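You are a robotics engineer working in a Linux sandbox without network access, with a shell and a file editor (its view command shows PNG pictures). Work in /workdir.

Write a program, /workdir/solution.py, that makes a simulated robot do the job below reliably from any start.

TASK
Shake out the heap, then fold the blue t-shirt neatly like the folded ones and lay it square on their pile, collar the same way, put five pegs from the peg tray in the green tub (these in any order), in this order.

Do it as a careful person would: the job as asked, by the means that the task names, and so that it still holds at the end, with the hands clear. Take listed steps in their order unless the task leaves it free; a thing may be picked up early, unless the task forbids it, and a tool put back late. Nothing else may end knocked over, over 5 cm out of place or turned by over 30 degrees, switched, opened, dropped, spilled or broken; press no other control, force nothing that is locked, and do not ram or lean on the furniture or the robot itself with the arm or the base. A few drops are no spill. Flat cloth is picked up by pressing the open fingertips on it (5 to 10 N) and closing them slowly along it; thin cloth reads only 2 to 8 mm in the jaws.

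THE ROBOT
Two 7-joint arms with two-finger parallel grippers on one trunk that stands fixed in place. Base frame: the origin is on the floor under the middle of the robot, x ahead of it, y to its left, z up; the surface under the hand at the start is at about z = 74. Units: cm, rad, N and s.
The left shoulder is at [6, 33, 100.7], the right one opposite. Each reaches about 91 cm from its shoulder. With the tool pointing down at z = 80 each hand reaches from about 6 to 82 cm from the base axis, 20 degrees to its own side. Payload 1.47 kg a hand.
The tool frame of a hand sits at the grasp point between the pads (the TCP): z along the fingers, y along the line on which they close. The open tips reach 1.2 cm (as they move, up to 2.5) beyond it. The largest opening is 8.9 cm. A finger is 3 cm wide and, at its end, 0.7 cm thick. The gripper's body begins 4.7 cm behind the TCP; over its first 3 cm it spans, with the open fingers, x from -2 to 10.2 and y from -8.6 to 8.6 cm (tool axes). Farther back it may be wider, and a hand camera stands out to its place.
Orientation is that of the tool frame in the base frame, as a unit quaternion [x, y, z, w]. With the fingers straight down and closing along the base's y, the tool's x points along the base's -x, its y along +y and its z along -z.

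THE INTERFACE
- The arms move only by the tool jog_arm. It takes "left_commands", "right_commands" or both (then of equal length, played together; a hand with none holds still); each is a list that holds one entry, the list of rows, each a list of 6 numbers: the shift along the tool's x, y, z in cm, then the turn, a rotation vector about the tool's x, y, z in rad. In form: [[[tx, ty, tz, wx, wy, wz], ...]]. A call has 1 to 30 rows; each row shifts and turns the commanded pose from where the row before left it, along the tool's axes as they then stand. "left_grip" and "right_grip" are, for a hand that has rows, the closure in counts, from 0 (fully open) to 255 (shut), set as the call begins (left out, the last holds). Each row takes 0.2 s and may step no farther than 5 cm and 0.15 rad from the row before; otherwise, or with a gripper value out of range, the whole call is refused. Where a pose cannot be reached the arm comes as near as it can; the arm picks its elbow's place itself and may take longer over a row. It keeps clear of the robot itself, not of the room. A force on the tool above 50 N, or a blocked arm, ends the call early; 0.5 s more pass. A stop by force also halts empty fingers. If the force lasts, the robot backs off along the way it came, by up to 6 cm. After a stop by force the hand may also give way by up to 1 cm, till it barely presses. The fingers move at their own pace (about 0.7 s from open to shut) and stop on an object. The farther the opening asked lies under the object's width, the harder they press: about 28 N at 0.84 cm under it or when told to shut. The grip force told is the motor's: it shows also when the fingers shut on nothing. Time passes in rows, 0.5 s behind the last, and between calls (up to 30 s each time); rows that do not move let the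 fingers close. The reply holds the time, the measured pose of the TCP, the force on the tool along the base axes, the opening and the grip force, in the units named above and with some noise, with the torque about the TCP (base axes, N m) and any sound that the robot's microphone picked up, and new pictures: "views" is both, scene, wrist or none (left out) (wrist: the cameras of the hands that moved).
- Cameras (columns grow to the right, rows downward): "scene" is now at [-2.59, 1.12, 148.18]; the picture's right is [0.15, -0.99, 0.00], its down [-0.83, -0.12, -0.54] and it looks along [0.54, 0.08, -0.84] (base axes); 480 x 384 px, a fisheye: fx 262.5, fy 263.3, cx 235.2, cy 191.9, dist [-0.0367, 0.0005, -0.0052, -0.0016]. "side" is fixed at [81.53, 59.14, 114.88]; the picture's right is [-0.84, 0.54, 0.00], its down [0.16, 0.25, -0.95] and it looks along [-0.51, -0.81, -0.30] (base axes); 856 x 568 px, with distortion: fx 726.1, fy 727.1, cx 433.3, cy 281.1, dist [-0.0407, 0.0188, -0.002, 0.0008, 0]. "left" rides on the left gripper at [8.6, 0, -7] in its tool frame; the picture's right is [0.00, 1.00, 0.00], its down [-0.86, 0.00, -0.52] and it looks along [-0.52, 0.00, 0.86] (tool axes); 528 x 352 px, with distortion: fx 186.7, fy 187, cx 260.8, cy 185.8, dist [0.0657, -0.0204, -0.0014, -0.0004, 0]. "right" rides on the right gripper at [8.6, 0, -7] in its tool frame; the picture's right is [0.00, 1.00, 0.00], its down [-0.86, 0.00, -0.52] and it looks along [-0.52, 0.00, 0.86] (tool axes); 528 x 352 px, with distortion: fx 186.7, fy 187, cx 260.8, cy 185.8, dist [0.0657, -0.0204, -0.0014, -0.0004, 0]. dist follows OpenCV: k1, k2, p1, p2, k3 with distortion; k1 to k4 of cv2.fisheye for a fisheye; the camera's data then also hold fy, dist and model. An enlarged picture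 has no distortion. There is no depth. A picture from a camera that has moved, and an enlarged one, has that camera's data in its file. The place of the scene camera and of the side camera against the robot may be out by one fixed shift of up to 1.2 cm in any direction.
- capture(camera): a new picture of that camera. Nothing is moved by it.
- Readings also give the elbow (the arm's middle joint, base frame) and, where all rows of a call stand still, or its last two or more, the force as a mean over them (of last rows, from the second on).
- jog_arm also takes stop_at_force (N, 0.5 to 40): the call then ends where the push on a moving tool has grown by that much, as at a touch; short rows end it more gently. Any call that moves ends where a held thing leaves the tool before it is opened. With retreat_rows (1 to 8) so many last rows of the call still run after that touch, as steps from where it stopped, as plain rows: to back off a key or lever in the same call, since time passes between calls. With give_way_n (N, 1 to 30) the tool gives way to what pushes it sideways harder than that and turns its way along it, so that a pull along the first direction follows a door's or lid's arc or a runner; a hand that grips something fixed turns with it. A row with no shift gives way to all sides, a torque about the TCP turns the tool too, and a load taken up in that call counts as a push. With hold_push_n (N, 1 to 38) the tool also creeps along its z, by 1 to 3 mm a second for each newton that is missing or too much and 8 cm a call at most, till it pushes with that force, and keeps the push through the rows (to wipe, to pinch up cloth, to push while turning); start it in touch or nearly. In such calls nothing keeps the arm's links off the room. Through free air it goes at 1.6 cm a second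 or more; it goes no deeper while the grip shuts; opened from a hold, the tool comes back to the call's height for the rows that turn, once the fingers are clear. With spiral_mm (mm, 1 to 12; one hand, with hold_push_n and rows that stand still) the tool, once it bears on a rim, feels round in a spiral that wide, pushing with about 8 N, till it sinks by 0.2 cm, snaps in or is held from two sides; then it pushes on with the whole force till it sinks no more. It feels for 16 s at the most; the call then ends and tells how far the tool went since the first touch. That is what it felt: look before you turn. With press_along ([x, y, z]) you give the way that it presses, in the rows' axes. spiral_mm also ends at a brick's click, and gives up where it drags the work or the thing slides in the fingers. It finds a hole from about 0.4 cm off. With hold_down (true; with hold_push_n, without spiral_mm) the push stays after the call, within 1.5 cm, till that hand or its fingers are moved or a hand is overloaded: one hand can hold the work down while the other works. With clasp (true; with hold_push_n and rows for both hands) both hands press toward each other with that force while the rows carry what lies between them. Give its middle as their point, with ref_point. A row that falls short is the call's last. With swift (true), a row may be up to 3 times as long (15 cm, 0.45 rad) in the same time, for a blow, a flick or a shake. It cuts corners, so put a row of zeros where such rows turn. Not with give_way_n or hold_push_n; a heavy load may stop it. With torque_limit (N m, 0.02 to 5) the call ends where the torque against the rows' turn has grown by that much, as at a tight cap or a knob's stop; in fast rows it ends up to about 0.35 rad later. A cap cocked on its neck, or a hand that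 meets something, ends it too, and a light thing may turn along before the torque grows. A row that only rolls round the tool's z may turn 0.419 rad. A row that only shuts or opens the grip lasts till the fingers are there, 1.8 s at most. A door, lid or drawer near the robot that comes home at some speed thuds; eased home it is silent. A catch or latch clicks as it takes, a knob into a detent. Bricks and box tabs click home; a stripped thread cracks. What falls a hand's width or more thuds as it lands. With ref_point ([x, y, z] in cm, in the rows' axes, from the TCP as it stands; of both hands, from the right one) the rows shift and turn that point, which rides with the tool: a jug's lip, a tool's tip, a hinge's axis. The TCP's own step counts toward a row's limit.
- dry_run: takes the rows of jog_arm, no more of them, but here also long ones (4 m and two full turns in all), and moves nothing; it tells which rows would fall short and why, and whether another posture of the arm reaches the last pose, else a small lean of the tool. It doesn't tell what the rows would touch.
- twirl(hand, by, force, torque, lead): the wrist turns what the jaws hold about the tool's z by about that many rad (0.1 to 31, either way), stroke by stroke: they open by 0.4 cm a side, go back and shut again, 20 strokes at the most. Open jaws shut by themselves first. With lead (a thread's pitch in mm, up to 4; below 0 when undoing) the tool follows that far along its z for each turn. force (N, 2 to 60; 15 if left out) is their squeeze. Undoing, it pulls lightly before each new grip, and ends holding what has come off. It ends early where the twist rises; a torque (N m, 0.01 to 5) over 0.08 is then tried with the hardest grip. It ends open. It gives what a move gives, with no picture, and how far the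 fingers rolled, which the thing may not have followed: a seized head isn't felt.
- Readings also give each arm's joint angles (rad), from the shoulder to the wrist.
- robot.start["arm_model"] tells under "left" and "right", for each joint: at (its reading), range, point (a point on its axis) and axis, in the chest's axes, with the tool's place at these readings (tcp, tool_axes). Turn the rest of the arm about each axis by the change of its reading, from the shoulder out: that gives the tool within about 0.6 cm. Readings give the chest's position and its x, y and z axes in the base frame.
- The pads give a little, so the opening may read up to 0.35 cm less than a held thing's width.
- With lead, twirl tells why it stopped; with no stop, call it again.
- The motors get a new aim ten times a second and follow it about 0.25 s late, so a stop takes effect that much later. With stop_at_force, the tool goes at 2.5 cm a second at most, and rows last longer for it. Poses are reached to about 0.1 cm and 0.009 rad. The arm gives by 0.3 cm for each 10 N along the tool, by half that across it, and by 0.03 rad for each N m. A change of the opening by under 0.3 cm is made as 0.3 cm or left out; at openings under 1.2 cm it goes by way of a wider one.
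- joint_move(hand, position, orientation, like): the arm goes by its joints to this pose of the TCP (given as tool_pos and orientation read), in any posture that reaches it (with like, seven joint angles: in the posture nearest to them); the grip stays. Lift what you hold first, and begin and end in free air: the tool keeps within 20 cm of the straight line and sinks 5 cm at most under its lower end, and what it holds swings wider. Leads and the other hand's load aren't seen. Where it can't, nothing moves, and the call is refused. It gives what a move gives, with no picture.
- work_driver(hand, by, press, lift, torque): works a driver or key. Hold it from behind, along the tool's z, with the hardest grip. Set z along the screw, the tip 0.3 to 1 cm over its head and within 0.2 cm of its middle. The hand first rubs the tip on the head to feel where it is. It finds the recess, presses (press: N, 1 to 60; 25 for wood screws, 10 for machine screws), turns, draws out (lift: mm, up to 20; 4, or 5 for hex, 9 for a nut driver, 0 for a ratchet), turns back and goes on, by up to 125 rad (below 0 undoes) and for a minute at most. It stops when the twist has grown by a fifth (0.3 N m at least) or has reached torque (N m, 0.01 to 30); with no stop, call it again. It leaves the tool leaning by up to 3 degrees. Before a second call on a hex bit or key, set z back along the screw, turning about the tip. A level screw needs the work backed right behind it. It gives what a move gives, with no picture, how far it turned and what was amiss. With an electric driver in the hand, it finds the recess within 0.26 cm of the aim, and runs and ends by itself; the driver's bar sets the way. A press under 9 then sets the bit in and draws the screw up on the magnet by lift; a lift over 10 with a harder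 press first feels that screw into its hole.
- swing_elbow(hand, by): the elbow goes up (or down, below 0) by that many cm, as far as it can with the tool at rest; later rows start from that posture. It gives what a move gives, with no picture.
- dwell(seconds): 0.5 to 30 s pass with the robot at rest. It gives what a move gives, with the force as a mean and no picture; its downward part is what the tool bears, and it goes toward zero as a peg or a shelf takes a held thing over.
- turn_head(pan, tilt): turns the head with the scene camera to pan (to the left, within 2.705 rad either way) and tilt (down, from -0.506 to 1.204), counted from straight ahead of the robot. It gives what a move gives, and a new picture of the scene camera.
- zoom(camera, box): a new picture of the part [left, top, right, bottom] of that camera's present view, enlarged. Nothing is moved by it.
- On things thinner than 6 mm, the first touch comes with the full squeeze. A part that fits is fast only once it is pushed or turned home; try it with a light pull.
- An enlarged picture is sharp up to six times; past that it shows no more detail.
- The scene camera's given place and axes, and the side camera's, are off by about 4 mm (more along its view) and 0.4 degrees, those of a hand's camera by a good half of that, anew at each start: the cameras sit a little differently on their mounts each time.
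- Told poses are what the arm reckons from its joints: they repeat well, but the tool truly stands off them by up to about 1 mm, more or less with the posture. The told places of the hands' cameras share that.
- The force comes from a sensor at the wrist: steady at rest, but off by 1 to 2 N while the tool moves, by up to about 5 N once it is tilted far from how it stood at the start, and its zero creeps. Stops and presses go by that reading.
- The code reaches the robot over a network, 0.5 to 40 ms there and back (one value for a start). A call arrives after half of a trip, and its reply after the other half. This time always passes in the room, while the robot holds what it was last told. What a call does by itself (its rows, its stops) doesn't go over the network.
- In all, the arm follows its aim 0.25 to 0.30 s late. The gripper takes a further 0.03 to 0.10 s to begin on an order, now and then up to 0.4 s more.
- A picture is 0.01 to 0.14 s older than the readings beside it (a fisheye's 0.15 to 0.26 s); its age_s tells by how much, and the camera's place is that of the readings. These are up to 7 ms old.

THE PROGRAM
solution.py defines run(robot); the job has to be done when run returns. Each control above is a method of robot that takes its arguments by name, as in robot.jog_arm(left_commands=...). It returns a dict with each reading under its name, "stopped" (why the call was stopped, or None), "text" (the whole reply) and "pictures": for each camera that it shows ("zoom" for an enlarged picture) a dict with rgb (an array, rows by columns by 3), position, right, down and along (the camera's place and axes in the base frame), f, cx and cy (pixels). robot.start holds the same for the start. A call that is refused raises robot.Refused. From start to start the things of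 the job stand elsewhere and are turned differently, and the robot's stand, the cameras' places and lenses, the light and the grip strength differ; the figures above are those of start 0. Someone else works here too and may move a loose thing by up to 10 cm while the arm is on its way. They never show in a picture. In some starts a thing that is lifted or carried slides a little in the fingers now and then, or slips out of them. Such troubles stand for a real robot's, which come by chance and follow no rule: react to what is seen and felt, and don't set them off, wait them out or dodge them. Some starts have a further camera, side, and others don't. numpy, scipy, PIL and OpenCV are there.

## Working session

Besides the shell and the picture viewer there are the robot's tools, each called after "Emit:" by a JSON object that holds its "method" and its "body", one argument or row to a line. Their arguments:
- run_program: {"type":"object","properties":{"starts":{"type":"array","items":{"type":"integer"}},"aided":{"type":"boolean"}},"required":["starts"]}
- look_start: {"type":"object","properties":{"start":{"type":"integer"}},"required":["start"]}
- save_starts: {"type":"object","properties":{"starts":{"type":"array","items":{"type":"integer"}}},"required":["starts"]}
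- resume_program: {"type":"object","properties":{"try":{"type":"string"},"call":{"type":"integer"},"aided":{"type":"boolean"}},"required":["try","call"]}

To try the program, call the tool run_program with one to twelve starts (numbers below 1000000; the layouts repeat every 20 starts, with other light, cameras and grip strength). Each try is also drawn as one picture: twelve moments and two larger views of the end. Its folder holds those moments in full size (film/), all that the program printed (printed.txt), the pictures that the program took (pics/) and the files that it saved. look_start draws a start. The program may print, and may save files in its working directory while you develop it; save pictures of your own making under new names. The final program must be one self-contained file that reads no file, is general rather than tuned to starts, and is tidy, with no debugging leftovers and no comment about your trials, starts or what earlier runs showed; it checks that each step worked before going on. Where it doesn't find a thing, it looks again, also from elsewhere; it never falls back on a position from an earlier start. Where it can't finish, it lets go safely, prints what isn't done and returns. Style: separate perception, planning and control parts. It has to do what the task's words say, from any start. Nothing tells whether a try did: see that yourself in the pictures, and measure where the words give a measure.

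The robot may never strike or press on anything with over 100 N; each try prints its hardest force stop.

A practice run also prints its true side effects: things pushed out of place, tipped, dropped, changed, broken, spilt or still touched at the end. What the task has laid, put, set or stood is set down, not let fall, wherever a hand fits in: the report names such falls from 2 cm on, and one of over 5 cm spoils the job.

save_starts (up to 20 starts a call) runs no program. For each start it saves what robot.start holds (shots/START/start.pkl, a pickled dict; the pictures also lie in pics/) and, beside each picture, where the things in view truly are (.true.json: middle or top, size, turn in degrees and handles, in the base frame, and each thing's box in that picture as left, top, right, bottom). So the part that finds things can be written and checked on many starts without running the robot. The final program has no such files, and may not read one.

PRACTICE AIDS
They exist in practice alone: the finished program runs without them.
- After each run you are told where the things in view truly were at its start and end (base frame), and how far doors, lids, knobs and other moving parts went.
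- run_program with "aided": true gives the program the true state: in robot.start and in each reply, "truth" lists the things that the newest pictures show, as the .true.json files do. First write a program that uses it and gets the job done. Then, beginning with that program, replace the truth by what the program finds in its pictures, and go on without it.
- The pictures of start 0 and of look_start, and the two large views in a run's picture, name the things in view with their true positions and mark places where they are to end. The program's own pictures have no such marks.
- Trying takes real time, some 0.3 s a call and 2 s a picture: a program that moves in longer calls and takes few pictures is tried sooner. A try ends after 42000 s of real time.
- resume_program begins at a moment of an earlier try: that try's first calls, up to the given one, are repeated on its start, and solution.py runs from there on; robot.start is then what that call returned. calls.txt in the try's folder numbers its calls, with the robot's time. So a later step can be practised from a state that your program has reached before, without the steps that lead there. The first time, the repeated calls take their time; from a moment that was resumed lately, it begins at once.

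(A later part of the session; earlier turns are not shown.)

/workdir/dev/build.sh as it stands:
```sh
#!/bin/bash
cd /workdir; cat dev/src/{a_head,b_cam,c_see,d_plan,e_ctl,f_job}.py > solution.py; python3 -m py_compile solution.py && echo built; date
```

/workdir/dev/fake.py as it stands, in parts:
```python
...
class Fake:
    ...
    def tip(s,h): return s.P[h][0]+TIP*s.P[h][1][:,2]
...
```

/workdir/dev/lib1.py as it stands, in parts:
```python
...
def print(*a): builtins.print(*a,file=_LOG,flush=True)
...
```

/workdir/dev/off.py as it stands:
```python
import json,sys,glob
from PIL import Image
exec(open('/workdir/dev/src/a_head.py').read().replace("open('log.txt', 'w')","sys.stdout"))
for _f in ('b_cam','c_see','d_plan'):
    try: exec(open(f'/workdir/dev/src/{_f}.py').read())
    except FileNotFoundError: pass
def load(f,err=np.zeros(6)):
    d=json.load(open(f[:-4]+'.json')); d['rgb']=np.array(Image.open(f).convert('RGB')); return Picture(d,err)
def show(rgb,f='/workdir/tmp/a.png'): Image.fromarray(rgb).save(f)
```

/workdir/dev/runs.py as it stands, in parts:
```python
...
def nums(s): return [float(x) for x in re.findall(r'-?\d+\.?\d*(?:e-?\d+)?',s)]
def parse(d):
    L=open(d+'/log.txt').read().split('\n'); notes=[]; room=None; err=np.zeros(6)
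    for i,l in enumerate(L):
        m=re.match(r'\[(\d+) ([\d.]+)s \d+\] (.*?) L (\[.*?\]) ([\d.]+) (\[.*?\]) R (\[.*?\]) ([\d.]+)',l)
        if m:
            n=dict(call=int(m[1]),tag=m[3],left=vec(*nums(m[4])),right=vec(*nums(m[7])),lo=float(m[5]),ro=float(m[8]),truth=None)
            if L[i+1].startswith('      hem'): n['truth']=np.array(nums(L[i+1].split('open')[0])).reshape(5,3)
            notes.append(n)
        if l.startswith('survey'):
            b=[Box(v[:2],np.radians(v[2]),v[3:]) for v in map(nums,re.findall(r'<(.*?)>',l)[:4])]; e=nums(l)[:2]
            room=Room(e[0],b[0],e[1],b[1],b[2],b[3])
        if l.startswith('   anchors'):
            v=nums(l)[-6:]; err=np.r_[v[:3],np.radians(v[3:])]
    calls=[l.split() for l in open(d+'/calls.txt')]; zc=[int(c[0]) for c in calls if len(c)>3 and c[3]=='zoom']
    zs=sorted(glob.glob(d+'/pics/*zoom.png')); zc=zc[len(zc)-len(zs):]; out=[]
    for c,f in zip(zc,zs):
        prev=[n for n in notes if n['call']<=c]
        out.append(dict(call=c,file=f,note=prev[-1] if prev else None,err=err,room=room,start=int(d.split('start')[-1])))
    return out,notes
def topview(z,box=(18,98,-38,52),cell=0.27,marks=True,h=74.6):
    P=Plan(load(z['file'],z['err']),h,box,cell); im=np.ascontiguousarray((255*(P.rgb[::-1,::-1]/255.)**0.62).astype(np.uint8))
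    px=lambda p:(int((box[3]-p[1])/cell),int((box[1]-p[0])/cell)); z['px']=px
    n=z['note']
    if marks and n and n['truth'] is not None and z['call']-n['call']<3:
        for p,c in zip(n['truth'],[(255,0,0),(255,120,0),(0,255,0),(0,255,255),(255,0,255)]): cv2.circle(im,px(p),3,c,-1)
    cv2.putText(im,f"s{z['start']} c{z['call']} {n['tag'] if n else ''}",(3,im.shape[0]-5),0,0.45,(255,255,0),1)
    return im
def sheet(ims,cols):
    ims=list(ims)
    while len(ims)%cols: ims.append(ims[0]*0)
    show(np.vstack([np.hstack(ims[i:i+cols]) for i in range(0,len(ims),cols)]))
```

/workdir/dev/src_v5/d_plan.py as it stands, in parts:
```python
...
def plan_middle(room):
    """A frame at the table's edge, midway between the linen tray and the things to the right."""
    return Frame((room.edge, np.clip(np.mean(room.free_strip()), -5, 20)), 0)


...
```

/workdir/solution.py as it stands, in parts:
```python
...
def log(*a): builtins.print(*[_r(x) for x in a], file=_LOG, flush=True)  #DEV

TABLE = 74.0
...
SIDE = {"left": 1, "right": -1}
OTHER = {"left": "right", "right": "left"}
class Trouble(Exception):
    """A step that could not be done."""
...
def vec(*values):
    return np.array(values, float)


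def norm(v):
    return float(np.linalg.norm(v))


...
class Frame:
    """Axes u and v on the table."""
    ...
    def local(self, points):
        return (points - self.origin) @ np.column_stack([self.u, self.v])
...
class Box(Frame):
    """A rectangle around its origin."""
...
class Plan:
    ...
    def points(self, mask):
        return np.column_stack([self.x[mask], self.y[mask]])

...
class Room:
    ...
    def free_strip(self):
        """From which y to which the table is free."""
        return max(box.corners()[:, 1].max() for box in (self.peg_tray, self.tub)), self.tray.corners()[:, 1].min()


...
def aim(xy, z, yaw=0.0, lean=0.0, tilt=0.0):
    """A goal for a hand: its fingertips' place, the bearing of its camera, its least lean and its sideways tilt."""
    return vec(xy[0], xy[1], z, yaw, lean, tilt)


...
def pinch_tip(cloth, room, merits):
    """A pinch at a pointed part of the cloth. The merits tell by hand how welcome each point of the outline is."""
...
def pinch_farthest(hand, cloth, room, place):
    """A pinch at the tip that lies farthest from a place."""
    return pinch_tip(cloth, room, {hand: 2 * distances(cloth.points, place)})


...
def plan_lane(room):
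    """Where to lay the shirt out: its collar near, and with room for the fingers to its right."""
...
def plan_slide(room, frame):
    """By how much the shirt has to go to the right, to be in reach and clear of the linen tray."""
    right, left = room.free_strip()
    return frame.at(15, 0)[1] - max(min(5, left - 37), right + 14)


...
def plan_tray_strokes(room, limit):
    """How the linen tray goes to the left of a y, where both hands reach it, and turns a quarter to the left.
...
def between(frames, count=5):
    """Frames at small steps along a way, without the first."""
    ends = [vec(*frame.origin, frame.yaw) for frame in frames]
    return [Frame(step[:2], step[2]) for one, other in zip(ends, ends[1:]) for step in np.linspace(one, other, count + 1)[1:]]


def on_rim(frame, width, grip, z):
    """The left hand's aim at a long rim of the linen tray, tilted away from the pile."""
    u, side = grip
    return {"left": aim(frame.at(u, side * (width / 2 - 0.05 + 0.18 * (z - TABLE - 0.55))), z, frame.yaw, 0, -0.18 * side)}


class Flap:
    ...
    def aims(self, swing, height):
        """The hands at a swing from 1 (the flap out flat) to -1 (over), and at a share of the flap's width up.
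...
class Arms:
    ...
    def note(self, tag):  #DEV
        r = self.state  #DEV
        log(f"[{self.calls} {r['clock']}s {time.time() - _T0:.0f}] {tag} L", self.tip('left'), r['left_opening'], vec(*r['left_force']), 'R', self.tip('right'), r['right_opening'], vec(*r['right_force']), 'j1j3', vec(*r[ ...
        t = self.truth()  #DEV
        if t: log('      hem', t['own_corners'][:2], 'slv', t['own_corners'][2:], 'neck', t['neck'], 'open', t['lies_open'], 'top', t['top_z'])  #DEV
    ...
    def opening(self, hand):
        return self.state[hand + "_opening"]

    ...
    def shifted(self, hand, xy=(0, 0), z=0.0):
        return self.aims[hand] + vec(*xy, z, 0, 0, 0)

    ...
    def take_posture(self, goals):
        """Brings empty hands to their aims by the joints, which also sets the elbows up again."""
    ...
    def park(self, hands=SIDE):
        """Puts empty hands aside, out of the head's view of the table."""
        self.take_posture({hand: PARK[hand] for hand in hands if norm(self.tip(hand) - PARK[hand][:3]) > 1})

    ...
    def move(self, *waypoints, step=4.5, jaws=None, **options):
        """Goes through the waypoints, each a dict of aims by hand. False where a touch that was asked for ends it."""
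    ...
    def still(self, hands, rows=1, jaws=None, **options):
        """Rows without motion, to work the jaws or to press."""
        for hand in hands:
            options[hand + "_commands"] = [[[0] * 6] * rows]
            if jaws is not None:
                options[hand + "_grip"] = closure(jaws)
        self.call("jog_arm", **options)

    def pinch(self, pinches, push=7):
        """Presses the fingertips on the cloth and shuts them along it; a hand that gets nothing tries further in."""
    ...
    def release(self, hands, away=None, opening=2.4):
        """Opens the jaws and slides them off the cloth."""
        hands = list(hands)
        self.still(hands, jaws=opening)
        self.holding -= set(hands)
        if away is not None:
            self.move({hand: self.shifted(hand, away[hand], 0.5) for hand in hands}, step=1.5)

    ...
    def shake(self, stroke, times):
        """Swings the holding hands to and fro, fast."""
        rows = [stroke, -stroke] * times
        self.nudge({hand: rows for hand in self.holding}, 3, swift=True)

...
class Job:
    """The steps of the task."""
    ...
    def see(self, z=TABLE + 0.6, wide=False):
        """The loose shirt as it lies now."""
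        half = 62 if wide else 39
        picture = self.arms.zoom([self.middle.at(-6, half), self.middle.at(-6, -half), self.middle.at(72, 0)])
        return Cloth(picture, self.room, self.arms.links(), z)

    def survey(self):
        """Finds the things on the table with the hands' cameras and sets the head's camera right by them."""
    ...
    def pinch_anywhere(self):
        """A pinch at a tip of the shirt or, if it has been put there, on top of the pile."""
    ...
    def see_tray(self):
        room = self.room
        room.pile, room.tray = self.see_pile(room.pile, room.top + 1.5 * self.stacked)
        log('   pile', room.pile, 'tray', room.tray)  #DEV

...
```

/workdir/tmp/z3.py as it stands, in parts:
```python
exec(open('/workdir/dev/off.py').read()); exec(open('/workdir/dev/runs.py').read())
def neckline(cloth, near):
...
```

```bash
cd /workdir
cat > tmp/ov.py <<'E'

TRAILS = [((8, -1, 77), [(28, 9, 50), (48, 14, 33), (55, 16, 22)], 4),
          ((9, -8, 77), [(15, 7, 64), (29, 15, 50), (48, 19, 33), (55, 20, 25)], 4),
          ((7, -4, 79), [(28, 10, 52), (48, 16, 34), (55, 18, 28)], 2.6),
          ((9, -8, 79), [(12, 4, 69), (29, 15, 50), (48, 19, 33), (55, 20, 25)], 5)]
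def run(robot):
    job = Job(robot); arms = job.arms
    try:
        job.survey(); room = job.room
        first = job.pinch_anywhere(); arms.pinch([first]); hand = first.hand; side = SIDE[hand]
        mid = job.middle; k0 = int(abs(robot.start['right_tool_pos'][0]) * 100) % 4
        def at(u, v, z):
            p = mid.at(u, side * v); p[1] = min(p[1], 22) if hand == 'right' else p[1]
            return {hand: aim(p, TABLE + z)}
        for k in range(4):
            start, way, step = TRAILS[(k + k0) % 4]
            arms.move({hand: arms.shifted(hand, z=10 * (k == 0))}, at(22, 4, 50), at(19, 4, 78))
            arms.shake(vec(0, 0, 11), 3 if k == 0 else 2)
            arms.note('hang')
            arms.move(at(*start), step=norm(arms.tip(hand) - at(*start)[hand][:3]) / 6.9)
            arms.note('start')
            arms.move(*[at(*w) for w in way], step=step)
            arms.note('trailed'); log('TRAIL', (k + k0) % 4)
            p = pinch_farthest(OTHER[hand], job.see(), room, arms.tip(hand)[:2]); log('   would pinch', p.point)
        arms.move(at(40, 8, 40), {hand: aim((48, room.free_strip()[0] + 14), TABLE + 30)}, {hand: aim((44, room.free_strip()[0] + 10), TABLE + 8)})
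        arms.release([hand], opening=4); arms.park()
        lane = plan_lane(room); want = lane.origin[1] - max(plan_slide(room, lane), 0) + 14
        for _ in range(3):
            cloth = job.see(wide=True); log('heap left', cloth.points[:, 1].max(), 'want', want)
            if cloth.points[:, 1].max() < want + 1.5: break
            p = pinch_tip(cloth, room, {'left': 8 * cloth.points[:, 1]}); arms.pinch([p])
            arms.move({'left': arms.shifted('left', z=9)}, {'left': aim((p.point[0], want - 14), TABLE + 16)}, {'left': aim((p.point[0], max(want - 27, room.free_strip()[0] + 7)), TABLE + 7)})
            arms.release(['left'], opening=4); arms.park()
        limit = max(want, job.see(wide=True).points[:, 1].max())
        def slide(grip, way, rise):
            tray = room.tray
            rim = lambda frame, z: on_rim(frame, tray.size[1], grip, TABLE + z)
            holds = lambda: 0.25 < arms.opening("left") < 0.8 and arms.tip("left")[2] < TABLE + 1.3
            arms.take_posture(rim(tray, 15)); arms.move(rim(tray, 3.5), jaws={"left": 2.2})
            arms.move(rim(tray, 0.55), step=2, stop_at_force=5); arms.still(["left"], jaws=0)
            if not holds(): arms.note('no rim'); raise Trouble('no rim')
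            up = lambda frame: {'left': rim(frame, 0.55)['left'] + vec(0, 0, rise, 0, 0, 0)}
            stops, ends = [], []
            for one, other in zip([tray] + way, way):
                steps = [up(frame) for frame in between([one, other])]
                for n in range(12):
                    if arms.move(*steps, step=1, stop_at_force=14 if n < 8 else 38): break
                    stops.append((arms.tip('left'), vec(*arms.state['left_force'])))
                    if not holds(): arms.note('lost'); raise Trouble('lost')
                    steps = steps[min(int(np.argmin([norm(s['left'][:3] - arms.tip('left')) for s in steps])) + 1, len(steps) - 1):]
                ends.append(vec(*arms.state['left_force']))
            log('SLIDE', grip, 'rise', rise, 'stops', len(stops), 'ends', ends, stops[:3])
            hand = Frame(arms.tip("left")[:2], arms.aims["left"][3])
            end = Frame(hand.at(-grip[0], -grip[1] * tray.size[1] / 2), hand.yaw)
            room.tray = Box(end.origin, end.yaw, tray.size)
            room.pile = Box(end.at(*tray.local(room.pile.origin)), end.yaw + room.pile.yaw - tray.yaw, room.pile.size)
            arms.move(rim(end, 0.6)); arms.still(["left"], jaws=2.2); arms.move(rim(end, 5), rim(end, 14))
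        job.see_tray(); strokes = plan_tray_strokes(room, limit)
        for rise in (0, 0.2, 0.4, 0):
            for grip, way in strokes: slide(grip, way[1:], rise)
            log('   believed', room.tray); job.see_tray()
            for grip, way in strokes[::-1]: slide(grip, way[::-1][1:], rise)
            log('   believed', room.tray); job.see_tray()
    except Exception:
        import traceback; log(traceback.format_exc())
    arms.note('end')
E
bash dev/build.sh; cp solution.py tmp/solution_v5.py; cat tmp/ov.py >> solution.py; timeout 500 python3 dev/fake.py 2>&1 | grep -vE "^ *(hem|FAKE)" | cut -c1-170 | tail -50
```

```text
built
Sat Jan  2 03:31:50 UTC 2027
   would pinch [36.2 10.9]
[45 78.1s 5] hang L [ 42.  48. 102.] 8.0 [  0.3 -11.2  14.2] R [ 43.    8.7 152. ] 0.5 [ -0.3  11.2 -14.2] j1j3 [-0.2 -0.2] [0.6 0.4]
[46 80.0s 5] start L [ 42.  48. 102.] 8.0 [-2.  -6.1 10.9] R [ 33.   20.7 151. ] 0.5 [  2.    6.1 -10.9] j1j3 [-0.2 -0.2] [0.6 0.4]
[47 85.3s 5] trailed L [ 42.  48. 102.] 8.0 [ 11.4 -17.   -0.9] R [79.  -7.3 99. ] 0.5 [-11.4  17.    0.9] j1j3 [-0.2 -0.2] [0.6 0.4]
TRAIL 1
   would pinch [36.2 10.9]
heap left 19.28 want 19.0
   pile <[51.9 60. ] 2.9 [34.1 27.2]> tray <[51.9 60. ] 1.7 [36.1 34.3]>
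SLIDE [-14, -1] rise 0 stops 0 ends [array([  4. , -25.5,  10.1]), array([-10.9, -22.4,   9.9])] []
SLIDE [0, 1] rise 0 stops 0 ends [array([  0.4, -35.8,  11.7]), array([  1.7, -27.8,  10.5])] []
SLIDE [0, -1] rise 0 stops 0 ends [array([ -7.6, -28.2,  10.7])] []
   believed <[44.5 40.8] 88.9 [36.1 34.3]>
   pile <[51.9 60. ] 2.9 [34.  27.2]> tray <[51.9 60. ] 1.7 [36.  34.3]>
SLIDE [0, -1] rise 0 stops 0 ends [array([-12. , -29.3,  11.1])] []
SLIDE [0, 1] rise 0 stops 0 ends [array([  0.4, -35.8,  11.7]), array([ -4.2, -42.7,  12.7])] []
SLIDE [-14, -1] rise 0 stops 0 ends [array([  4. , -25.5,  10.1]), array([  1.4, -28.8,  10.6])] []
   believed <[51.9 60. ] 1.7 [36.  34.3]>
   pile <[51.9 60. ] 2.8 [34.  27.2]> tray <[51.9 60. ] 1.7 [36.  34.3]>
SLIDE [-14, -1] rise 0.2 stops 0 ends [array([  4. , -25.5,  10. ]), array([-10.9, -22.4,   9.8])] []
SLIDE [0, 1] rise 0.2 stops 0 ends [array([  0.4, -35.7,  11.6]), array([  1.7, -27.8,  10.4])] []
SLIDE [0, -1] rise 0.2 stops 0 ends [array([ -7.6, -28.2,  10.6])] []
   believed <[44.5 40.8] 88.9 [36.  34.3]>
   pile <[51.9 60. ] 2.9 [34.  27.2]> tray <[51.9 60. ] 1.8 [36.  34.3]>
SLIDE [0, -1] rise 0.2 stops 0 ends [array([-12. , -29.3,  11. ])] []
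SLIDE [0, 1] rise 0.2 stops 0 ends [array([  0.4, -35.7,  11.6]), array([ -4.2, -42.7,  12.6])] []
SLIDE [-14, -1] rise 0.2 stops 0 ends [array([  4. , -25.5,  10. ]), array([  1.4, -28.8,  10.5])] []
   believed <[51.9 60. ] 1.7 [36.  34.3]>
   pile <[51.9 60. ] 2.8 [34.  27.2]> tray <[51.9 60. ] 1.7 [36.  34.3]>
SLIDE [-14, -1] rise 0.4 stops 0 ends [array([  4. , -25.4,   9.9]), array([-10.9, -22.4,   9.7])] []
SLIDE [0, 1] rise 0.4 stops 0 ends [array([  0.4, -35.7,  11.5]), array([  1.7, -27.8,  10.3])] []
SLIDE [0, -1] rise 0.4 stops 0 ends [array([ -7.6, -28.2,  10.5])] []
   believed <[44.5 40.8] 88.9 [36.  34.3]>
   pile <[51.9 60. ] 2.9 [34.  27.2]> tray <[51.9 60. ] 1.7 [36.  34.3]>
SLIDE [0, -1] rise 0.4 stops 0 ends [array([-11.9, -29.2,  10.9])] []
SLIDE [0, 1] rise 0.4 stops 0 ends [array([  0.4, -35.7,  11.5]), array([ -4.2, -42.7,  12.5])] []
SLIDE [-14, -1] rise 0.4 stops 0 ends [array([  4. , -25.4,   9.9]), array([  1.4, -28.8,  10.5])] []
   believed <[51.9 60. ] 1.7 [36.  34.3]>
   pile <[51.9 60. ] 2.8 [34.  27.2]> tray <[51.9 60. ] 1.7 [36.  34.3]>
SLIDE [-14, -1] rise 0 stops 0 ends [array([  4. , -25.5,  10.1]), array([-10.9, -22.4,   9.9])] []
SLIDE [0, 1] rise 0 stops 0 ends [array([  0.4, -35.8,  11.7]), array([  1.7, -27.8,  10.5])] []
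SLIDE [0, -1] rise 0 stops 0 ends [array([ -7.6, -28.2,  10.7])] []
   believed <[44.5 40.8] 88.9 [36.  34.3]>
   pile <[51.9 60. ] 2.9 [34.  27.2]> tray <[51.9 60. ] 1.8 [36.  34.3]>
SLIDE [0, -1] rise 0 stops 0 ends [array([-12. , -29.3,  11.1])] []
SLIDE [0, 1] rise 0 stops 0 ends [array([  0.4, -35.8,  11.7]), array([ -4.2, -42.7,  12.7])] []
SLIDE [-14, -1] rise 0 stops 0 ends [array([  4. , -25.5,  10.1]), array([  1.4, -28.8,  10.6])] []
   believed <[51.9 60. ] 1.7 [36.  34.3]>
   pile <[51.9 60. ] 2.9 [34.  27.2]> tray <[51.9 60. ] 1.7 [36.  34.3]>
[313 521.5s 13] end L [ 57.9  60.3 105.4] 8.0 [ -7.2 -41.6  -1.5] R [ 42. -32. 102.] 4.0 [ 7.2 41.6  1.5] j1j3 [-0.3 -0.3] [0. 0.]
rows 521.5 tray <[52. 60.] 2.9 [39. 34.]>
```

Emit:
{"method": "run_program", "body": {
  "starts": [0,4,6,7,8,9,14,17,37,33,21,12],
  "aided": true
}}

```text
start 0: the program ran to its end; ended at 726 s after 334 calls; force stops 0; side effects: none; picture: runs/036_start0/film.png
truly, at the start (base frame, cm): blue t-shirt middle [56.3, 10.1, 78.4], its own corners (two of the hem, then the upper outer ends) [[65.8, 11.0, 74.5], [55.3, 8.3, 74.2], [64.3, 22.8, 75.1], [63.3, 4.2, 74.1]], the middle of its top edge [45.4, 13.3, 74.5], 12% lying open; peg middle [40.6, -37.0, 75.3], turned -94.0 degrees; tub top [56.5, -30.6, 74.4], turned -90.0 degrees; peg middle [40.5, -25.0, 75.3], turned -84.0 degrees; peg middle [42.2, -33.0, 75.3], turned -86.0 degrees; peg middle [41.3, -29.0, 75.3], turned -93.0 degrees; peg middle [41.4, -41.0, 75.3], turned -87.0 degrees; peg tray middle [41.4, -33.0, 74.6], turned -89.0 degrees; green tub middle [56.5, -30.6, 77.0], turned -90.0 degrees
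truly, at the end (base frame, cm): blue t-shirt middle [45.8, -5.9, 76.2], its own corners (two of the hem, then the upper outer ends) [[28.3, 9.3, 74.3], [52.9, -7.5, 74.1], [45.5, -18.1, 74.4], [38.8, -1.9, 74.1]], the middle of its top edge [57.3, -6.7, 79.0], 22% lying open; peg middle [40.6, -37.0, 75.3], turned -94.0 degrees; tub top [56.5, -30.6, 74.4], turned -90.0 degrees; peg middle [40.5, -25.0, 75.3], turned -84.0 degrees; peg middle [42.2, -33.0, 75.3], turned -86.0 degrees; peg middle [41.3, -29.0, 75.3], turned -93.0 degrees; peg middle [41.4, -41.0, 75.3], turned -87.0 degrees; peg tray middle [41.4, -33.0, 74.6], turned -89.0 degrees; folded t-shirt middle [48.5, 58.2, 77.4], turned -93.0 degrees; green tub middle [56.5, -30.6, 77.0], turned -90.0 degrees; folded t-shirt middle [49.8, 57.9, 75.4], turned -94.0 degrees; linen tray middle [49.0, 58.1, 74.6], turned -94.0 degrees

start 4: the program ran to its end; ended at 750 s after 339 calls; force stops 0; side effects: none; picture: runs/036_start4/film.png
truly, at the start (base frame, cm): blue t-shirt middle [56.3, 15.2, 78.4], its own corners (two of the hem, then the upper outer ends) [[65.8, 16.1, 74.5], [55.3, 13.3, 74.2], [64.3, 27.8, 75.1], [63.3, 9.2, 74.1]], the middle of its top edge [45.4, 18.3, 74.5], 12% lying open; peg middle [40.8, -26.9, 75.3], turned -85.0 degrees; tub top [57.5, -28.2, 74.4], turned -84.0 degrees; peg middle [39.9, -22.9, 75.3], turned -92.0 degrees; peg middle [40.3, -34.9, 75.3], turned -86.0 degrees; peg middle [39.3, -31.0, 75.3], turned -93.0 degrees; peg middle [39.0, -19.0, 75.3], turned -83.0 degrees; peg tray middle [40.0, -26.9, 74.6], turned -88.0 degrees; green tub middle [57.5, -28.2, 77.0], turned -84.0 degrees
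truly, at the end (base frame, cm): blue t-shirt middle [47.3, -0.3, 77.1], its own corners (two of the hem, then the upper outer ends) [[37.3, 15.2, 74.2], [48.7, 6.6, 75.1], [42.8, -13.9, 76.9], [39.6, -5.2, 76.9]], the middle of its top edge [59.3, 1.0, 79.3], 16% lying open; peg middle [40.8, -26.9, 75.3], turned -85.0 degrees; tub top [57.5, -28.2, 74.4], turned -84.0 degrees; peg middle [39.9, -22.9, 75.3], turned -92.0 degrees; peg middle [40.3, -34.9, 75.3], turned -86.0 degrees; peg middle [39.3, -31.0, 75.3], turned -93.0 degrees; peg middle [39.0, -19.0, 75.3], turned -83.0 degrees; peg tray middle [40.0, -26.9, 74.6], turned -88.0 degrees; folded t-shirt middle [48.5, 62.2, 77.4], turned -87.0 degrees; green tub middle [57.5, -28.2, 77.0], turned -84.0 degrees; folded t-shirt middle [49.7, 62.6, 75.4], turned -88.0 degrees; linen tray middle [49.0, 62.0, 74.6], turned -89.0 degrees

start 6: the program ran to its end; ended at 710 s after 338 calls; force stops 0; side effects: none; picture: runs/036_start6/film.png
truly, at the start (base frame, cm): blue t-shirt middle [51.3, 5.2, 78.4], its own corners (two of the hem, then the upper outer ends) [[60.8, 6.1, 74.5], [50.3, 3.3, 74.2], [59.3, 17.8, 75.1], [58.3, -0.8, 74.1]], the middle of its top edge [40.4, 8.3, 74.5], 12% lying open; peg middle [33.0, -31.1, 75.3], turned 81.0 degrees; tub top [52.6, -37.7, 74.4], turned -86.0 degrees; peg middle [32.9, -39.2, 75.3], turned 83.0 degrees; peg middle [33.0, -35.1, 75.3], turned 74.0 degrees; peg middle [35.4, -23.4, 75.3], turned 80.0 degrees; peg middle [35.4, -27.5, 75.3], turned 73.0 degrees; peg tray middle [33.8, -31.2, 74.6], turned 78.0 degrees; green tub middle [52.6, -37.7, 77.0], turned -86.0 degrees
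truly, at the end (base frame, cm): blue t-shirt middle [42.4, -2.5, 76.4], its own corners (two of the hem, then the upper outer ends) [[35.8, 12.4, 74.1], [43.8, 6.2, 75.5], [38.5, -17.9, 74.4], [35.6, 14.9, 76.9]], the middle of its top edge [57.5, -6.6, 77.3], 20% lying open; peg middle [33.0, -31.1, 75.3], turned 81.0 degrees; tub top [52.6, -37.7, 74.4], turned -86.0 degrees; peg middle [32.9, -39.2, 75.3], turned 83.0 degrees; peg middle [33.0, -35.1, 75.3], turned 74.0 degrees; peg middle [35.4, -23.4, 75.3], turned 80.0 degrees; peg middle [35.4, -27.5, 75.3], turned 73.0 degrees; green tub middle [52.6, -37.7, 77.0], turned -86.0 degrees; folded t-shirt middle [47.2, 55.0, 77.4], turned -91.0 degrees; peg tray middle [33.8, -31.2, 74.6], turned 78.0 degrees; folded t-shirt middle [48.5, 54.8, 75.4], turned -91.0 degrees; linen tray middle [47.7, 54.7, 74.6], turned -91.0 degrees

start 7: the program ran to its end; ended at 120 s after 63 calls; force stops 0; side effects: none; picture: runs/036_start7/film.png
truly, at the start (base frame, cm): blue t-shirt middle [51.3, 5.2, 78.4], its own corners (two of the hem, then the upper outer ends) [[60.8, 6.1, 74.5], [50.3, 3.3, 74.2], [59.3, 17.8, 75.1], [58.3, -0.8, 74.1]], the middle of its top edge [40.4, 8.3, 74.5], 12% lying open; peg middle [32.7, -45.8, 75.3], turned -84.0 degrees; tub top [49.8, -33.6, 74.4], turned -105.0 degrees; peg middle [31.6, -41.8, 75.3], turned -91.0 degrees; peg middle [30.9, -29.9, 75.3], turned -81.0 degrees; peg middle [33.0, -37.7, 75.3], turned -83.0 degrees; peg middle [31.9, -33.8, 75.3], turned -90.0 degrees; green tub middle [49.8, -33.6, 77.0], turned -105.0 degrees; peg tray middle [32.2, -37.8, 74.6], turned -86.0 degrees; laundry basket middle [77.0, -50.5, 78.0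], turned -92.0 degrees
truly, at the end (base frame, cm): blue t-shirt middle [40.9, -7.1, 76.5], its own corners (two of the hem, then the upper outer ends) [[23.0, 4.3, 74.1], [39.4, -1.5, 75.4], [47.0, -21.0, 74.1], [33.9, 6.2, 74.1]], the middle of its top edge [57.9, -11.9, 75.4], 21% lying open; peg middle [32.7, -45.8, 75.3], turned -84.0 degrees; tub top [49.8, -33.6, 74.4], turned -105.0 degrees; peg middle [31.6, -41.8, 75.3], turned -91.0 degrees; peg middle [30.9, -29.9, 75.3], turned -81.0 degrees; peg middle [33.0, -37.7, 75.3], turned -83.0 degrees; peg middle [31.9, -33.8, 75.3], turned -90.0 degrees; folded t-shirt middle [50.9, 52.7, 77.4], turned -88.0 degrees; folded t-shirt middle [52.1, 53.1, 75.4], turned -88.0 degrees; linen tray middle [51.4, 52.7, 74.6], turned -88.0 degrees; green tub middle [49.8, -33.6, 77.0], turned -105.0 degrees; peg tray middle [32.2, -37.8, 74.6], turned -86.0 degrees

start 8: the program ran to its end; ended at 723 s after 333 calls; force stops 0; side effects: none; picture: runs/036_start8/film.png
truly, at the start (base frame, cm): blue t-shirt middle [56.3, 10.2, 78.4], its own corners (two of the hem, then the upper outer ends) [[65.8, 11.1, 74.5], [55.3, 8.3, 74.2], [64.3, 22.8, 75.1], [63.3, 4.2, 74.1]], the middle of its top edge [45.4, 13.3, 74.5], 12% lying open; peg middle [41.1, -33.0, 75.3], turned -88.0 degrees; tub top [59.4, -32.5, 74.4], turned -83.0 degrees; peg middle [40.4, -29.0, 75.3], turned -95.0 degrees; peg middle [39.7, -25.0, 75.3], turned -86.0 degrees; peg middle [40.2, -41.0, 75.3], turned -89.0 degrees; peg middle [39.5, -37.0, 75.3], turned -96.0 degrees; peg tray middle [40.3, -33.0, 74.6], turned -91.0 degrees; green tub middle [59.4, -32.5, 77.0], turned -83.0 degrees
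truly, at the end (base frame, cm): blue t-shirt middle [46.5, -3.6, 76.4], its own corners (two of the hem, then the upper outer ends) [[35.2, 9.8, 74.2], [48.9, -1.0, 74.6], [39.1, -19.7, 77.4], [40.4, 6.2, 74.1]], the middle of its top edge [60.8, -6.7, 78.5], 21% lying open; peg middle [41.1, -33.0, 75.3], turned -88.0 degrees; tub top [59.4, -32.5, 74.4], turned -83.0 degrees; peg middle [40.4, -29.0, 75.3], turned -95.0 degrees; peg middle [39.7, -25.0, 75.3], turned -86.0 degrees; peg middle [40.2, -41.0, 75.3], turned -89.0 degrees; peg middle [39.5, -37.0, 75.3], turned -96.0 degrees; peg tray middle [40.3, -33.0, 74.6], turned -91.0 degrees; folded t-shirt middle [50.4, 58.1, 77.4], turned -96.0 degrees; folded t-shirt middle [51.6, 57.6, 75.4], turned -96.0 degrees; green tub middle [59.4, -32.5, 77.0], turned -83.0 degrees; linen tray middle [50.8, 58.1, 74.6], turned -96.0 degrees

start 9: the program ran to its end; ended at 719 s after 309 calls; force stops 0; side effects: none; picture: runs/036_start9/film.png
truly, at the start (base frame, cm): blue t-shirt middle [56.3, 15.2, 78.4], its own corners (two of the hem, then the upper outer ends) [[65.8, 16.1, 74.5], [55.3, 13.3, 74.2], [64.3, 27.8, 75.1], [63.3, 9.2, 74.1]], the middle of its top edge [45.4, 18.3, 74.5], 12% lying open; peg middle [39.9, -36.3, 75.3], turned -76.0 degrees; tub top [56.7, -28.6, 74.4], turned -89.0 degrees; peg middle [39.0, -28.3, 75.3], turned -75.0 degrees; peg middle [37.4, -24.6, 75.3], turned -82.0 degrees; peg middle [38.2, -32.6, 75.3], turned -83.0 degrees; peg middle [35.8, -20.8, 75.3], turned -73.0 degrees; peg tray middle [38.2, -28.5, 74.6], turned -78.0 degrees; green tub middle [56.7, -28.6, 77.0], turned -89.0 degrees
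truly, at the end (base frame, cm): blue t-shirt middle [47.9, 3.6, 76.4], its own corners (two of the hem, then the upper outer ends) [[36.8, 9.7, 74.2], [51.9, 1.8, 74.1], [46.2, -6.6, 75.1], [37.7, 11.5, 74.1]], the middle of its top edge [60.6, -4.2, 76.8], 21% lying open; peg middle [39.9, -36.3, 75.3], turned -76.0 degrees; tub top [56.7, -28.6, 74.4], turned -89.0 degrees; peg middle [39.0, -28.3, 75.3], turned -75.0 degrees; peg middle [37.4, -24.6, 75.3], turned -82.0 degrees; peg middle [38.2, -32.6, 75.3], turned -83.0 degrees; peg middle [35.8, -20.8, 75.3], turned -73.0 degrees; peg tray middle [38.2, -28.5, 74.6], turned -78.0 degrees; folded t-shirt middle [50.3, 63.0, 77.4], turned -97.0 degrees; green tub middle [56.7, -28.6, 77.0], turned -89.0 degrees; folded t-shirt middle [51.6, 62.2, 75.4], turned -98.0 degrees; linen tray middle [50.8, 62.8, 74.6], turned -98.0 degrees

start 14: the program ran to its end; ended at 801 s after 349 calls; force stops 0; side effects: none; picture: runs/036_start14/film.png
truly, at the start (base frame, cm): blue t-shirt middle [56.3, 15.2, 78.4], its own corners (two of the hem, then the upper outer ends) [[65.8, 16.1, 74.5], [55.3, 13.3, 74.2], [64.3, 27.8, 75.1], [63.3, 9.2, 74.1]], the middle of its top edge [45.4, 18.3, 74.5], 12% lying open; peg middle [35.3, -25.1, 75.3], turned -98.0 degrees; tub top [53.9, -26.2, 74.4], turned -70.0 degrees; peg middle [36.4, -17.1, 75.3], turned -97.0 degrees; peg middle [37.0, -21.1, 75.3], turned -90.0 degrees; peg middle [35.8, -13.1, 75.3], turned -88.0 degrees; peg middle [35.9, -29.1, 75.3], turned -91.0 degrees; peg tray middle [36.2, -21.1, 74.6], turned -93.0 degrees; green tub middle [53.9, -26.2, 77.0], turned -70.0 degrees
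truly, at the end (base frame, cm): blue t-shirt middle [43.8, 2.4, 76.9], its own corners (two of the hem, then the upper outer ends) [[36.4, 0.9, 81.7], [44.6, 11.2, 77.1], [43.4, -10.6, 75.6], [36.3, -0.9, 79.4]], the middle of its top edge [54.2, 5.8, 80.4], 14% lying open; peg middle [35.3, -25.1, 75.3], turned -98.0 degrees; tub top [53.9, -26.2, 74.4], turned -70.0 degrees; peg middle [36.4, -17.1, 75.3], turned -97.0 degrees; peg middle [37.0, -21.1, 75.3], turned -90.0 degrees; peg middle [35.8, -13.1, 75.3], turned -88.0 degrees; peg middle [35.9, -29.1, 75.3], turned -91.0 degrees; folded t-shirt middle [58.4, 63.7, 77.4], turned -91.0 degrees; green tub middle [53.9, -26.2, 77.0], turned -70.0 degrees; peg tray middle [36.2, -21.1, 74.6], turned -93.0 degrees; folded t-shirt middle [59.7, 63.7, 75.4], turned -91.0 degrees; linen tray middle [58.8, 63.6, 74.6], turned -91.0 degrees

start 17: the program ran to its end; ended at 752 s after 348 calls; force stops 0; side effects: none; picture: runs/036_start17/film.png
truly, at the start (base frame, cm): blue t-shirt middle [51.3, 15.1, 78.4], its own corners (two of the hem, then the upper outer ends) [[60.8, 16.0, 74.5], [50.3, 13.3, 74.2], [59.3, 27.8, 75.1], [58.3, 9.2, 74.1]], the middle of its top edge [40.4, 18.3, 74.5], 12% lying open; peg middle [34.7, -27.2, 75.3], turned -81.0 degrees; tub top [54.0, -22.9, 74.4], turned -84.0 degrees; peg middle [32.3, -19.4, 75.3], turned -79.0 degrees; peg middle [34.7, -35.2, 75.3], turned -82.0 degrees; peg middle [33.5, -31.3, 75.3], turned -89.0 degrees; peg middle [33.5, -23.3, 75.3], turned -88.0 degrees; green tub middle [54.0, -22.9, 77.0], turned -84.0 degrees; peg tray middle [33.9, -27.3, 74.6], turned -84.0 degrees
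truly, at the end (base frame, cm): blue t-shirt middle [41.0, -0.8, 76.7], its own corners (two of the hem, then the upper outer ends) [[22.8, 12.2, 74.2], [48.1, 4.4, 74.1], [43.4, -11.4, 76.8], [29.6, 7.6, 75.0]], the middle of its top edge [55.9, 0.6, 77.5], 20% lying open; peg middle [34.7, -27.2, 75.3], turned -81.0 degrees; tub top [54.0, -22.9, 74.4], turned -84.0 degrees; peg middle [32.3, -19.4, 75.3], turned -79.0 degrees; peg middle [34.7, -35.2, 75.3], turned -82.0 degrees; peg middle [33.5, -31.3, 75.3], turned -89.0 degrees; peg middle [33.5, -23.3, 75.3], turned -88.0 degrees; folded t-shirt middle [49.3, 62.2, 77.4], turned -93.0 degrees; peg tray middle [33.9, -27.3, 74.6], turned -84.0 degrees; green tub middle [54.0, -22.9, 77.0], turned -84.0 degrees; folded t-shirt middle [50.6, 62.0, 75.4], turned -93.0 degrees; linen tray middle [49.8, 62.0, 74.6], turned -94.0 degrees

start 37: the program ran to its end; ended at 773 s after 376 calls; force stops 0; side effects: none; picture: runs/036_start37/film.png
truly, at the start (base frame, cm): blue t-shirt middle [51.3, 15.2, 78.4], its own corners (two of the hem, then the upper outer ends) [[60.8, 16.1, 74.5], [50.3, 13.3, 74.2], [59.3, 27.8, 75.1], [58.3, 9.2, 74.1]], the middle of its top edge [40.4, 18.3, 74.5], 12% lying open; peg middle [34.7, -27.2, 75.3], turned -81.0 degrees; tub top [54.0, -22.9, 74.4], turned -84.0 degrees; peg middle [32.3, -19.4, 75.3], turned -79.0 degrees; peg middle [34.7, -35.2, 75.3], turned -82.0 degrees; peg middle [33.5, -31.3, 75.3], turned -89.0 degrees; peg middle [33.5, -23.3, 75.3], turned -88.0 degrees; green tub middle [54.0, -22.9, 77.0], turned -84.0 degrees; peg tray middle [33.9, -27.2, 74.6], turned -84.0 degrees; laundry basket middle [79.7, -36.4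, 78.0], turned -83.0 degrees
truly, at the end (base frame, cm): blue t-shirt middle [42.2, 1.4, 76.4], its own corners (two of the hem, then the upper outer ends) [[22.2, 12.9, 74.2], [48.4, 4.1, 74.1], [43.8, -13.5, 74.1], [33.0, 8.7, 74.5]], the middle of its top edge [56.7, 0.8, 77.5], 23% lying open; peg middle [34.7, -27.2, 75.3], turned -81.0 degrees; tub top [54.0, -22.9, 74.4], turned -84.0 degrees; peg middle [32.3, -19.4, 75.3], turned -79.0 degrees; peg middle [34.7, -35.2, 75.3], turned -82.0 degrees; peg middle [33.5, -31.3, 75.3], turned -89.0 degrees; peg middle [33.5, -23.3, 75.3], turned -88.0 degrees; folded t-shirt middle [49.3, 62.2, 77.4], turned -94.0 degrees; peg tray middle [33.9, -27.2, 74.6], turned -84.0 degrees; green tub middle [54.0, -22.9, 77.0], turned -84.0 degrees; folded t-shirt middle [50.5, 61.8, 75.4], turned -94.0 degrees; linen tray middle [49.7, 61.9, 74.6], turned -94.0 degrees

start 33: the program ran to its end; ended at 778 s after 371 calls; force stops 0; side effects: none; picture: runs/036_start33/film.png
truly, at the start (base frame, cm): blue t-shirt middle [54.7, 9.7, 78.4], its own corners (two of the hem, then the upper outer ends) [[45.2, 8.8, 74.5], [55.7, 11.5, 74.2], [46.7, -3.0, 75.1], [47.7, 15.7, 74.1]], the middle of its top edge [65.6, 6.5, 74.5], 12% lying open; peg middle [40.9, -22.3, 75.3], turned 77.0 degrees; tub top [57.7, -32.7, 74.4], turned -94.0 degrees; peg middle [38.1, -29.9, 75.3], turned 78.0 degrees; peg middle [37.7, -38.0, 75.3], turned 80.0 degrees; peg middle [37.9, -34.0, 75.3], turned 71.0 degrees; peg middle [40.7, -26.4, 75.3], turned 70.0 degrees; peg tray middle [38.9, -30.1, 74.6], turned 75.0 degrees; green tub middle [57.7, -32.7, 77.0], turned -94.0 degrees
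truly, at the end (base frame, cm): blue t-shirt middle [50.2, -4.4, 76.3], its own corners (two of the hem, then the upper outer ends) [[39.0, -9.1, 77.2], [46.2, -8.0, 75.2], [33.3, -13.5, 74.1], [42.3, -7.1, 74.1]], the middle of its top edge [55.8, 3.2, 77.1], 18% lying open; peg middle [40.9, -22.3, 75.3], turned 77.0 degrees; tub top [57.7, -32.7, 74.4], turned -94.0 degrees; peg middle [38.1, -29.9, 75.3], turned 78.0 degrees; peg middle [37.7, -38.0, 75.3], turned 80.0 degrees; peg middle [37.9, -34.0, 75.3], turned 71.0 degrees; peg middle [40.7, -26.4, 75.3], turned 70.0 degrees; peg tray middle [38.9, -30.1, 74.6], turned 75.0 degrees; folded t-shirt middle [48.8, 54.9, 77.4], turned -87.0 degrees; green tub middle [57.7, -32.7, 77.0], turned -94.0 degrees; folded t-shirt middle [50.0, 55.3, 75.4], turned -87.0 degrees; linen tray middle [49.3, 54.6, 74.6], turned -88.0 degrees

start 21: the program ran to its end; ended at 468 s after 206 calls; force stops 0; side effects: ts linen was pushed out of place; picture: runs/036_start21/film.png
truly, at the start (base frame, cm): blue t-shirt middle [54.7, 19.7, 78.4], its own corners (two of the hem, then the upper outer ends) [[45.2, 18.8, 74.5], [55.7, 21.5, 74.2], [46.7, 7.0, 75.1], [47.7, 25.7, 74.1]], the middle of its top edge [65.6, 16.5, 74.5], 12% lying open; peg middle [35.5, -28.1, 75.3], turned -92.0 degrees; tub top [55.8, -22.6, 74.4], turned -76.0 degrees; peg middle [34.3, -44.0, 75.3], turned -95.0 degrees; peg middle [36.1, -36.2, 75.3], turned -94.0 degrees; peg middle [34.0, -40.0, 75.3], turned -102.0 degrees; peg middle [35.8, -32.1, 75.3], turned -101.0 degrees; peg tray middle [35.3, -36.1, 74.6], turned -97.0 degrees; green tub middle [55.8, -22.6, 77.0], turned -76.0 degrees
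truly, at the end (base frame, cm): blue t-shirt middle [51.1, 1.1, 76.5], its own corners (two of the hem, then the upper outer ends) [[37.0, -5.2, 75.7], [51.7, 0.2, 74.5], [36.0, -12.1, 74.5], [41.0, 0.5, 74.3]], the middle of its top edge [57.0, 8.8, 77.7], 16% lying open; peg middle [35.5, -28.1, 75.3], turned -92.0 degrees; tub top [55.8, -22.6, 74.4], turned -76.0 degrees; peg middle [34.3, -44.0, 75.3], turned -95.0 degrees; peg middle [36.1, -36.2, 75.3], turned -94.0 degrees; peg middle [34.0, -40.0, 75.3], turned -102.0 degrees; peg middle [35.8, -32.1, 75.3], turned -101.0 degrees; folded t-shirt middle [53.1, 55.0, 77.4], turned -66.0 degrees; folded t-shirt middle [53.7, 54.6, 75.4], turned -67.0 degrees; linen tray middle [53.4, 55.3, 74.6], turned -67.0 degrees; peg tray middle [35.3, -36.1, 74.6], turned -97.0 degrees; green tub middle [55.8, -22.6, 77.0], turned -76.0 degrees

start 12: the program ran to its end; ended at 330 s after 159 calls; force stops 0; side effects: ts linen was pushed out of place; ts linen is still touched; picture: runs/036_start12/film.png
truly, at the start (base frame, cm): blue t-shirt middle [54.7, 19.7, 78.4], its own corners (two of the hem, then the upper outer ends) [[45.2, 18.8, 74.5], [55.7, 21.5, 74.2], [46.7, 7.0, 75.1], [47.7, 25.7, 74.1]], the middle of its top edge [65.6, 16.5, 74.5], 12% lying open; peg middle [37.8, -31.8, 75.3], turned -101.0 degrees; tub top [56.6, -24.1, 74.4], turned -91.0 degrees; peg middle [38.2, -35.9, 75.3], turned -94.0 degrees; peg middle [39.9, -28.0, 75.3], turned -93.0 degrees; peg middle [39.5, -24.0, 75.3], turned -100.0 degrees; peg middle [39.1, -19.9, 75.3], turned -91.0 degrees; peg tray middle [39.1, -27.9, 74.6], turned -96.0 degrees; green tub middle [56.6, -24.1, 77.0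], turned -91.0 degrees
truly, at the end (base frame, cm): blue t-shirt middle [52.0, 1.4, 76.4], its own corners (two of the hem, then the upper outer ends) [[40.4, -7.6, 77.7], [53.3, 3.4, 74.6], [35.5, -10.2, 74.1], [45.6, 3.7, 74.1]], the middle of its top edge [55.4, 8.3, 78.6], 18% lying open; peg middle [37.8, -31.8, 75.3], turned -101.0 degrees; tub top [56.6, -24.1, 74.4], turned -91.0 degrees; peg middle [38.2, -35.9, 75.3], turned -94.0 degrees; peg middle [39.9, -28.0, 75.3], turned -93.0 degrees; peg middle [39.5, -24.0, 75.3], turned -100.0 degrees; peg middle [39.1, -19.9, 75.3], turned -91.0 degrees; folded t-shirt middle [63.0, 54.0, 77.4], turned -41.0 degrees; folded t-shirt middle [63.0, 54.4, 75.4], turned -42.0 degrees; linen tray middle [63.2, 54.4, 74.6], turned -41.0 degrees; peg tray middle [39.1, -27.9, 74.6], turned -96.0 degrees; green tub middle [56.6, -24.1, 77.0], turned -91.0 degrees
```

```bash
cd /workdir; cat > tmp/z4.py <<'E'
exec(open('/workdir/dev/off.py').read()); exec(open('/workdir/dev/runs.py').read())
ims=[]
for k in sys.argv[1:]:
    d=f'/workdir/runs/036_start{k}'; zs,notes=parse(d); T=open(d+'/log.txt').read()
    var=[int(x) for x in re.findall(r'TRAIL (\d)',T)]; pts=[vec(*nums(x)) for x in re.findall(r'would pinch (.*)',T)]
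    c=[z for z in zs if z['note'] and z['note']['tag']=='trailed' and z['call']-z['note']['call']<2]
    row=[np.zeros((230,200,3),np.uint8)]*4; s=''
    for n,(z,v,p) in enumerate(zip(c,var,pts)):
        y=plan_middle(z['room']).origin[1]; e=z['room'].edge
        im=topview(z,box=(e-5,e+41,y-22,y+18),cell=0.2); cv2.circle(im,z['px'](p),7,(255,255,0),1); cv2.putText(im,f'V{v} #{n}',(3,14),0,0.5,(255,0,0),1)
        row[v]=cv2.resize(im,(200,230)); t=z['note']['truth']; s+=f' V{v}#{n}: R {norm(t[0][:2]-p):4.1f} C {norm(t[3][:2]-p):4.1f} u {t[0][0]-e:4.1f};'
    ims+=row; print(k,s)
sheet(ims,8)
E
python3 tmp/z4.py 0 4 6 7 8 9 14 17 37 33 21 12; tail -5 runs/036_start7/log.txt | cut -c1-200
```

```text
0  V2#0: R  3.0 C 11.1 u  7.0; V3#1: R  2.1 C 10.3 u  3.9; V0#2: R  3.4 C 10.5 u  0.4; V1#3: R  2.7 C 12.8 u  1.7;
4  V3#0: R  8.8 C  1.4 u 17.7; V0#1: R  6.5 C  1.1 u 16.0; V1#2: R  5.1 C  3.2 u 15.2; V2#3: R  3.7 C  3.2 u 15.3;
6  V2#0: R  7.4 C 14.0 u 13.2; V3#1: R  5.9 C  6.5 u 12.1; V0#2: R  7.7 C 13.7 u 10.3; V1#3: R  2.7 C  0.7 u 13.7;
7  V2#0: R  1.5 C 17.3 u  2.3; V3#1: R  3.5 C 10.1 u  0.2; V0#2: R  6.7 C 11.2 u -2.9; V1#3: R  2.6 C  8.8 u  1.2;
8  V0#0: R  3.3 C 11.6 u 10.8; V1#1: R  5.1 C  8.8 u  8.0; V2#2: R  6.8 C 12.9 u  9.2; V3#3: R 14.9 C 13.8 u  7.9;
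9  V1#0: R  6.9 C  2.1 u 15.4; V2#1: R  2.7 C  0.8 u 16.6; V3#2: R  1.7 C  5.3 u 10.2; V0#3: R  6.9 C  8.7 u  9.8;
14  V2#0: R 10.2 C  1.8 u 21.4; V3#1: R  6.1 C  1.4 u 14.5; V0#2: R  1.3 C  0.9 u 10.7; V1#3: R  1.9 C  2.8 u 11.9;
17  V0#0: R  7.2 C  7.9 u  4.0; V1#1: R  1.9 C  8.1 u  1.9; V2#2: R  3.1 C  8.1 u  1.1; V3#3: R  3.2 C  5.0 u  1.6;
37  V1#0: R  3.5 C 10.0 u  0.2; V2#1: R  2.7 C 11.9 u  0.1; V3#2: R  3.0 C  8.5 u  1.4; V0#3: R  4.1 C  7.6 u  0.0;
33  V2#0: R  1.8 C 17.3 u 10.9; V3#1: R  1.5 C 19.1 u 11.4; V0#2: R  1.7 C 19.4 u 11.1; V1#3: R  1.6 C 20.2 u 11.3;
21  V0#0: R  2.7 C 19.8 u  6.5; V1#1: R  2.5 C 23.5 u 10.3; V2#2: R  2.5 C 20.7 u 10.5; V3#3: R  2.8 C 21.4 u 10.6;
12  V1#0: R  2.4 C 19.4 u 13.2; V2#1: R  2.3 C 18.4 u 11.4; V3#2: R  2.4 C 18.9 u 13.7; V0#3: R  2.2 C 17.9 u 11.7;
                                         ^^^^^^^^^^^^^^^^^^^^^^^
<run_path>.Trouble: no rim

[63 119.7s 1529] end L [37.5 35.7 76.6] 0.0 [-0.1 -0.3  0.4] R [ 42. -32. 102.] 3.97 [0.2 0.  0.1] j1j3 [-0.1  0.1] [0. 0.]
      hem [[23.0, 4.3, 74.1], [39.4, -1.5, 75.4]] slv [[47.0, -21.0, 74.1], [33.9, 6.2, 74.1]] neck [57.9, -11.9, 75.4] open 0.21 top 83.6
```

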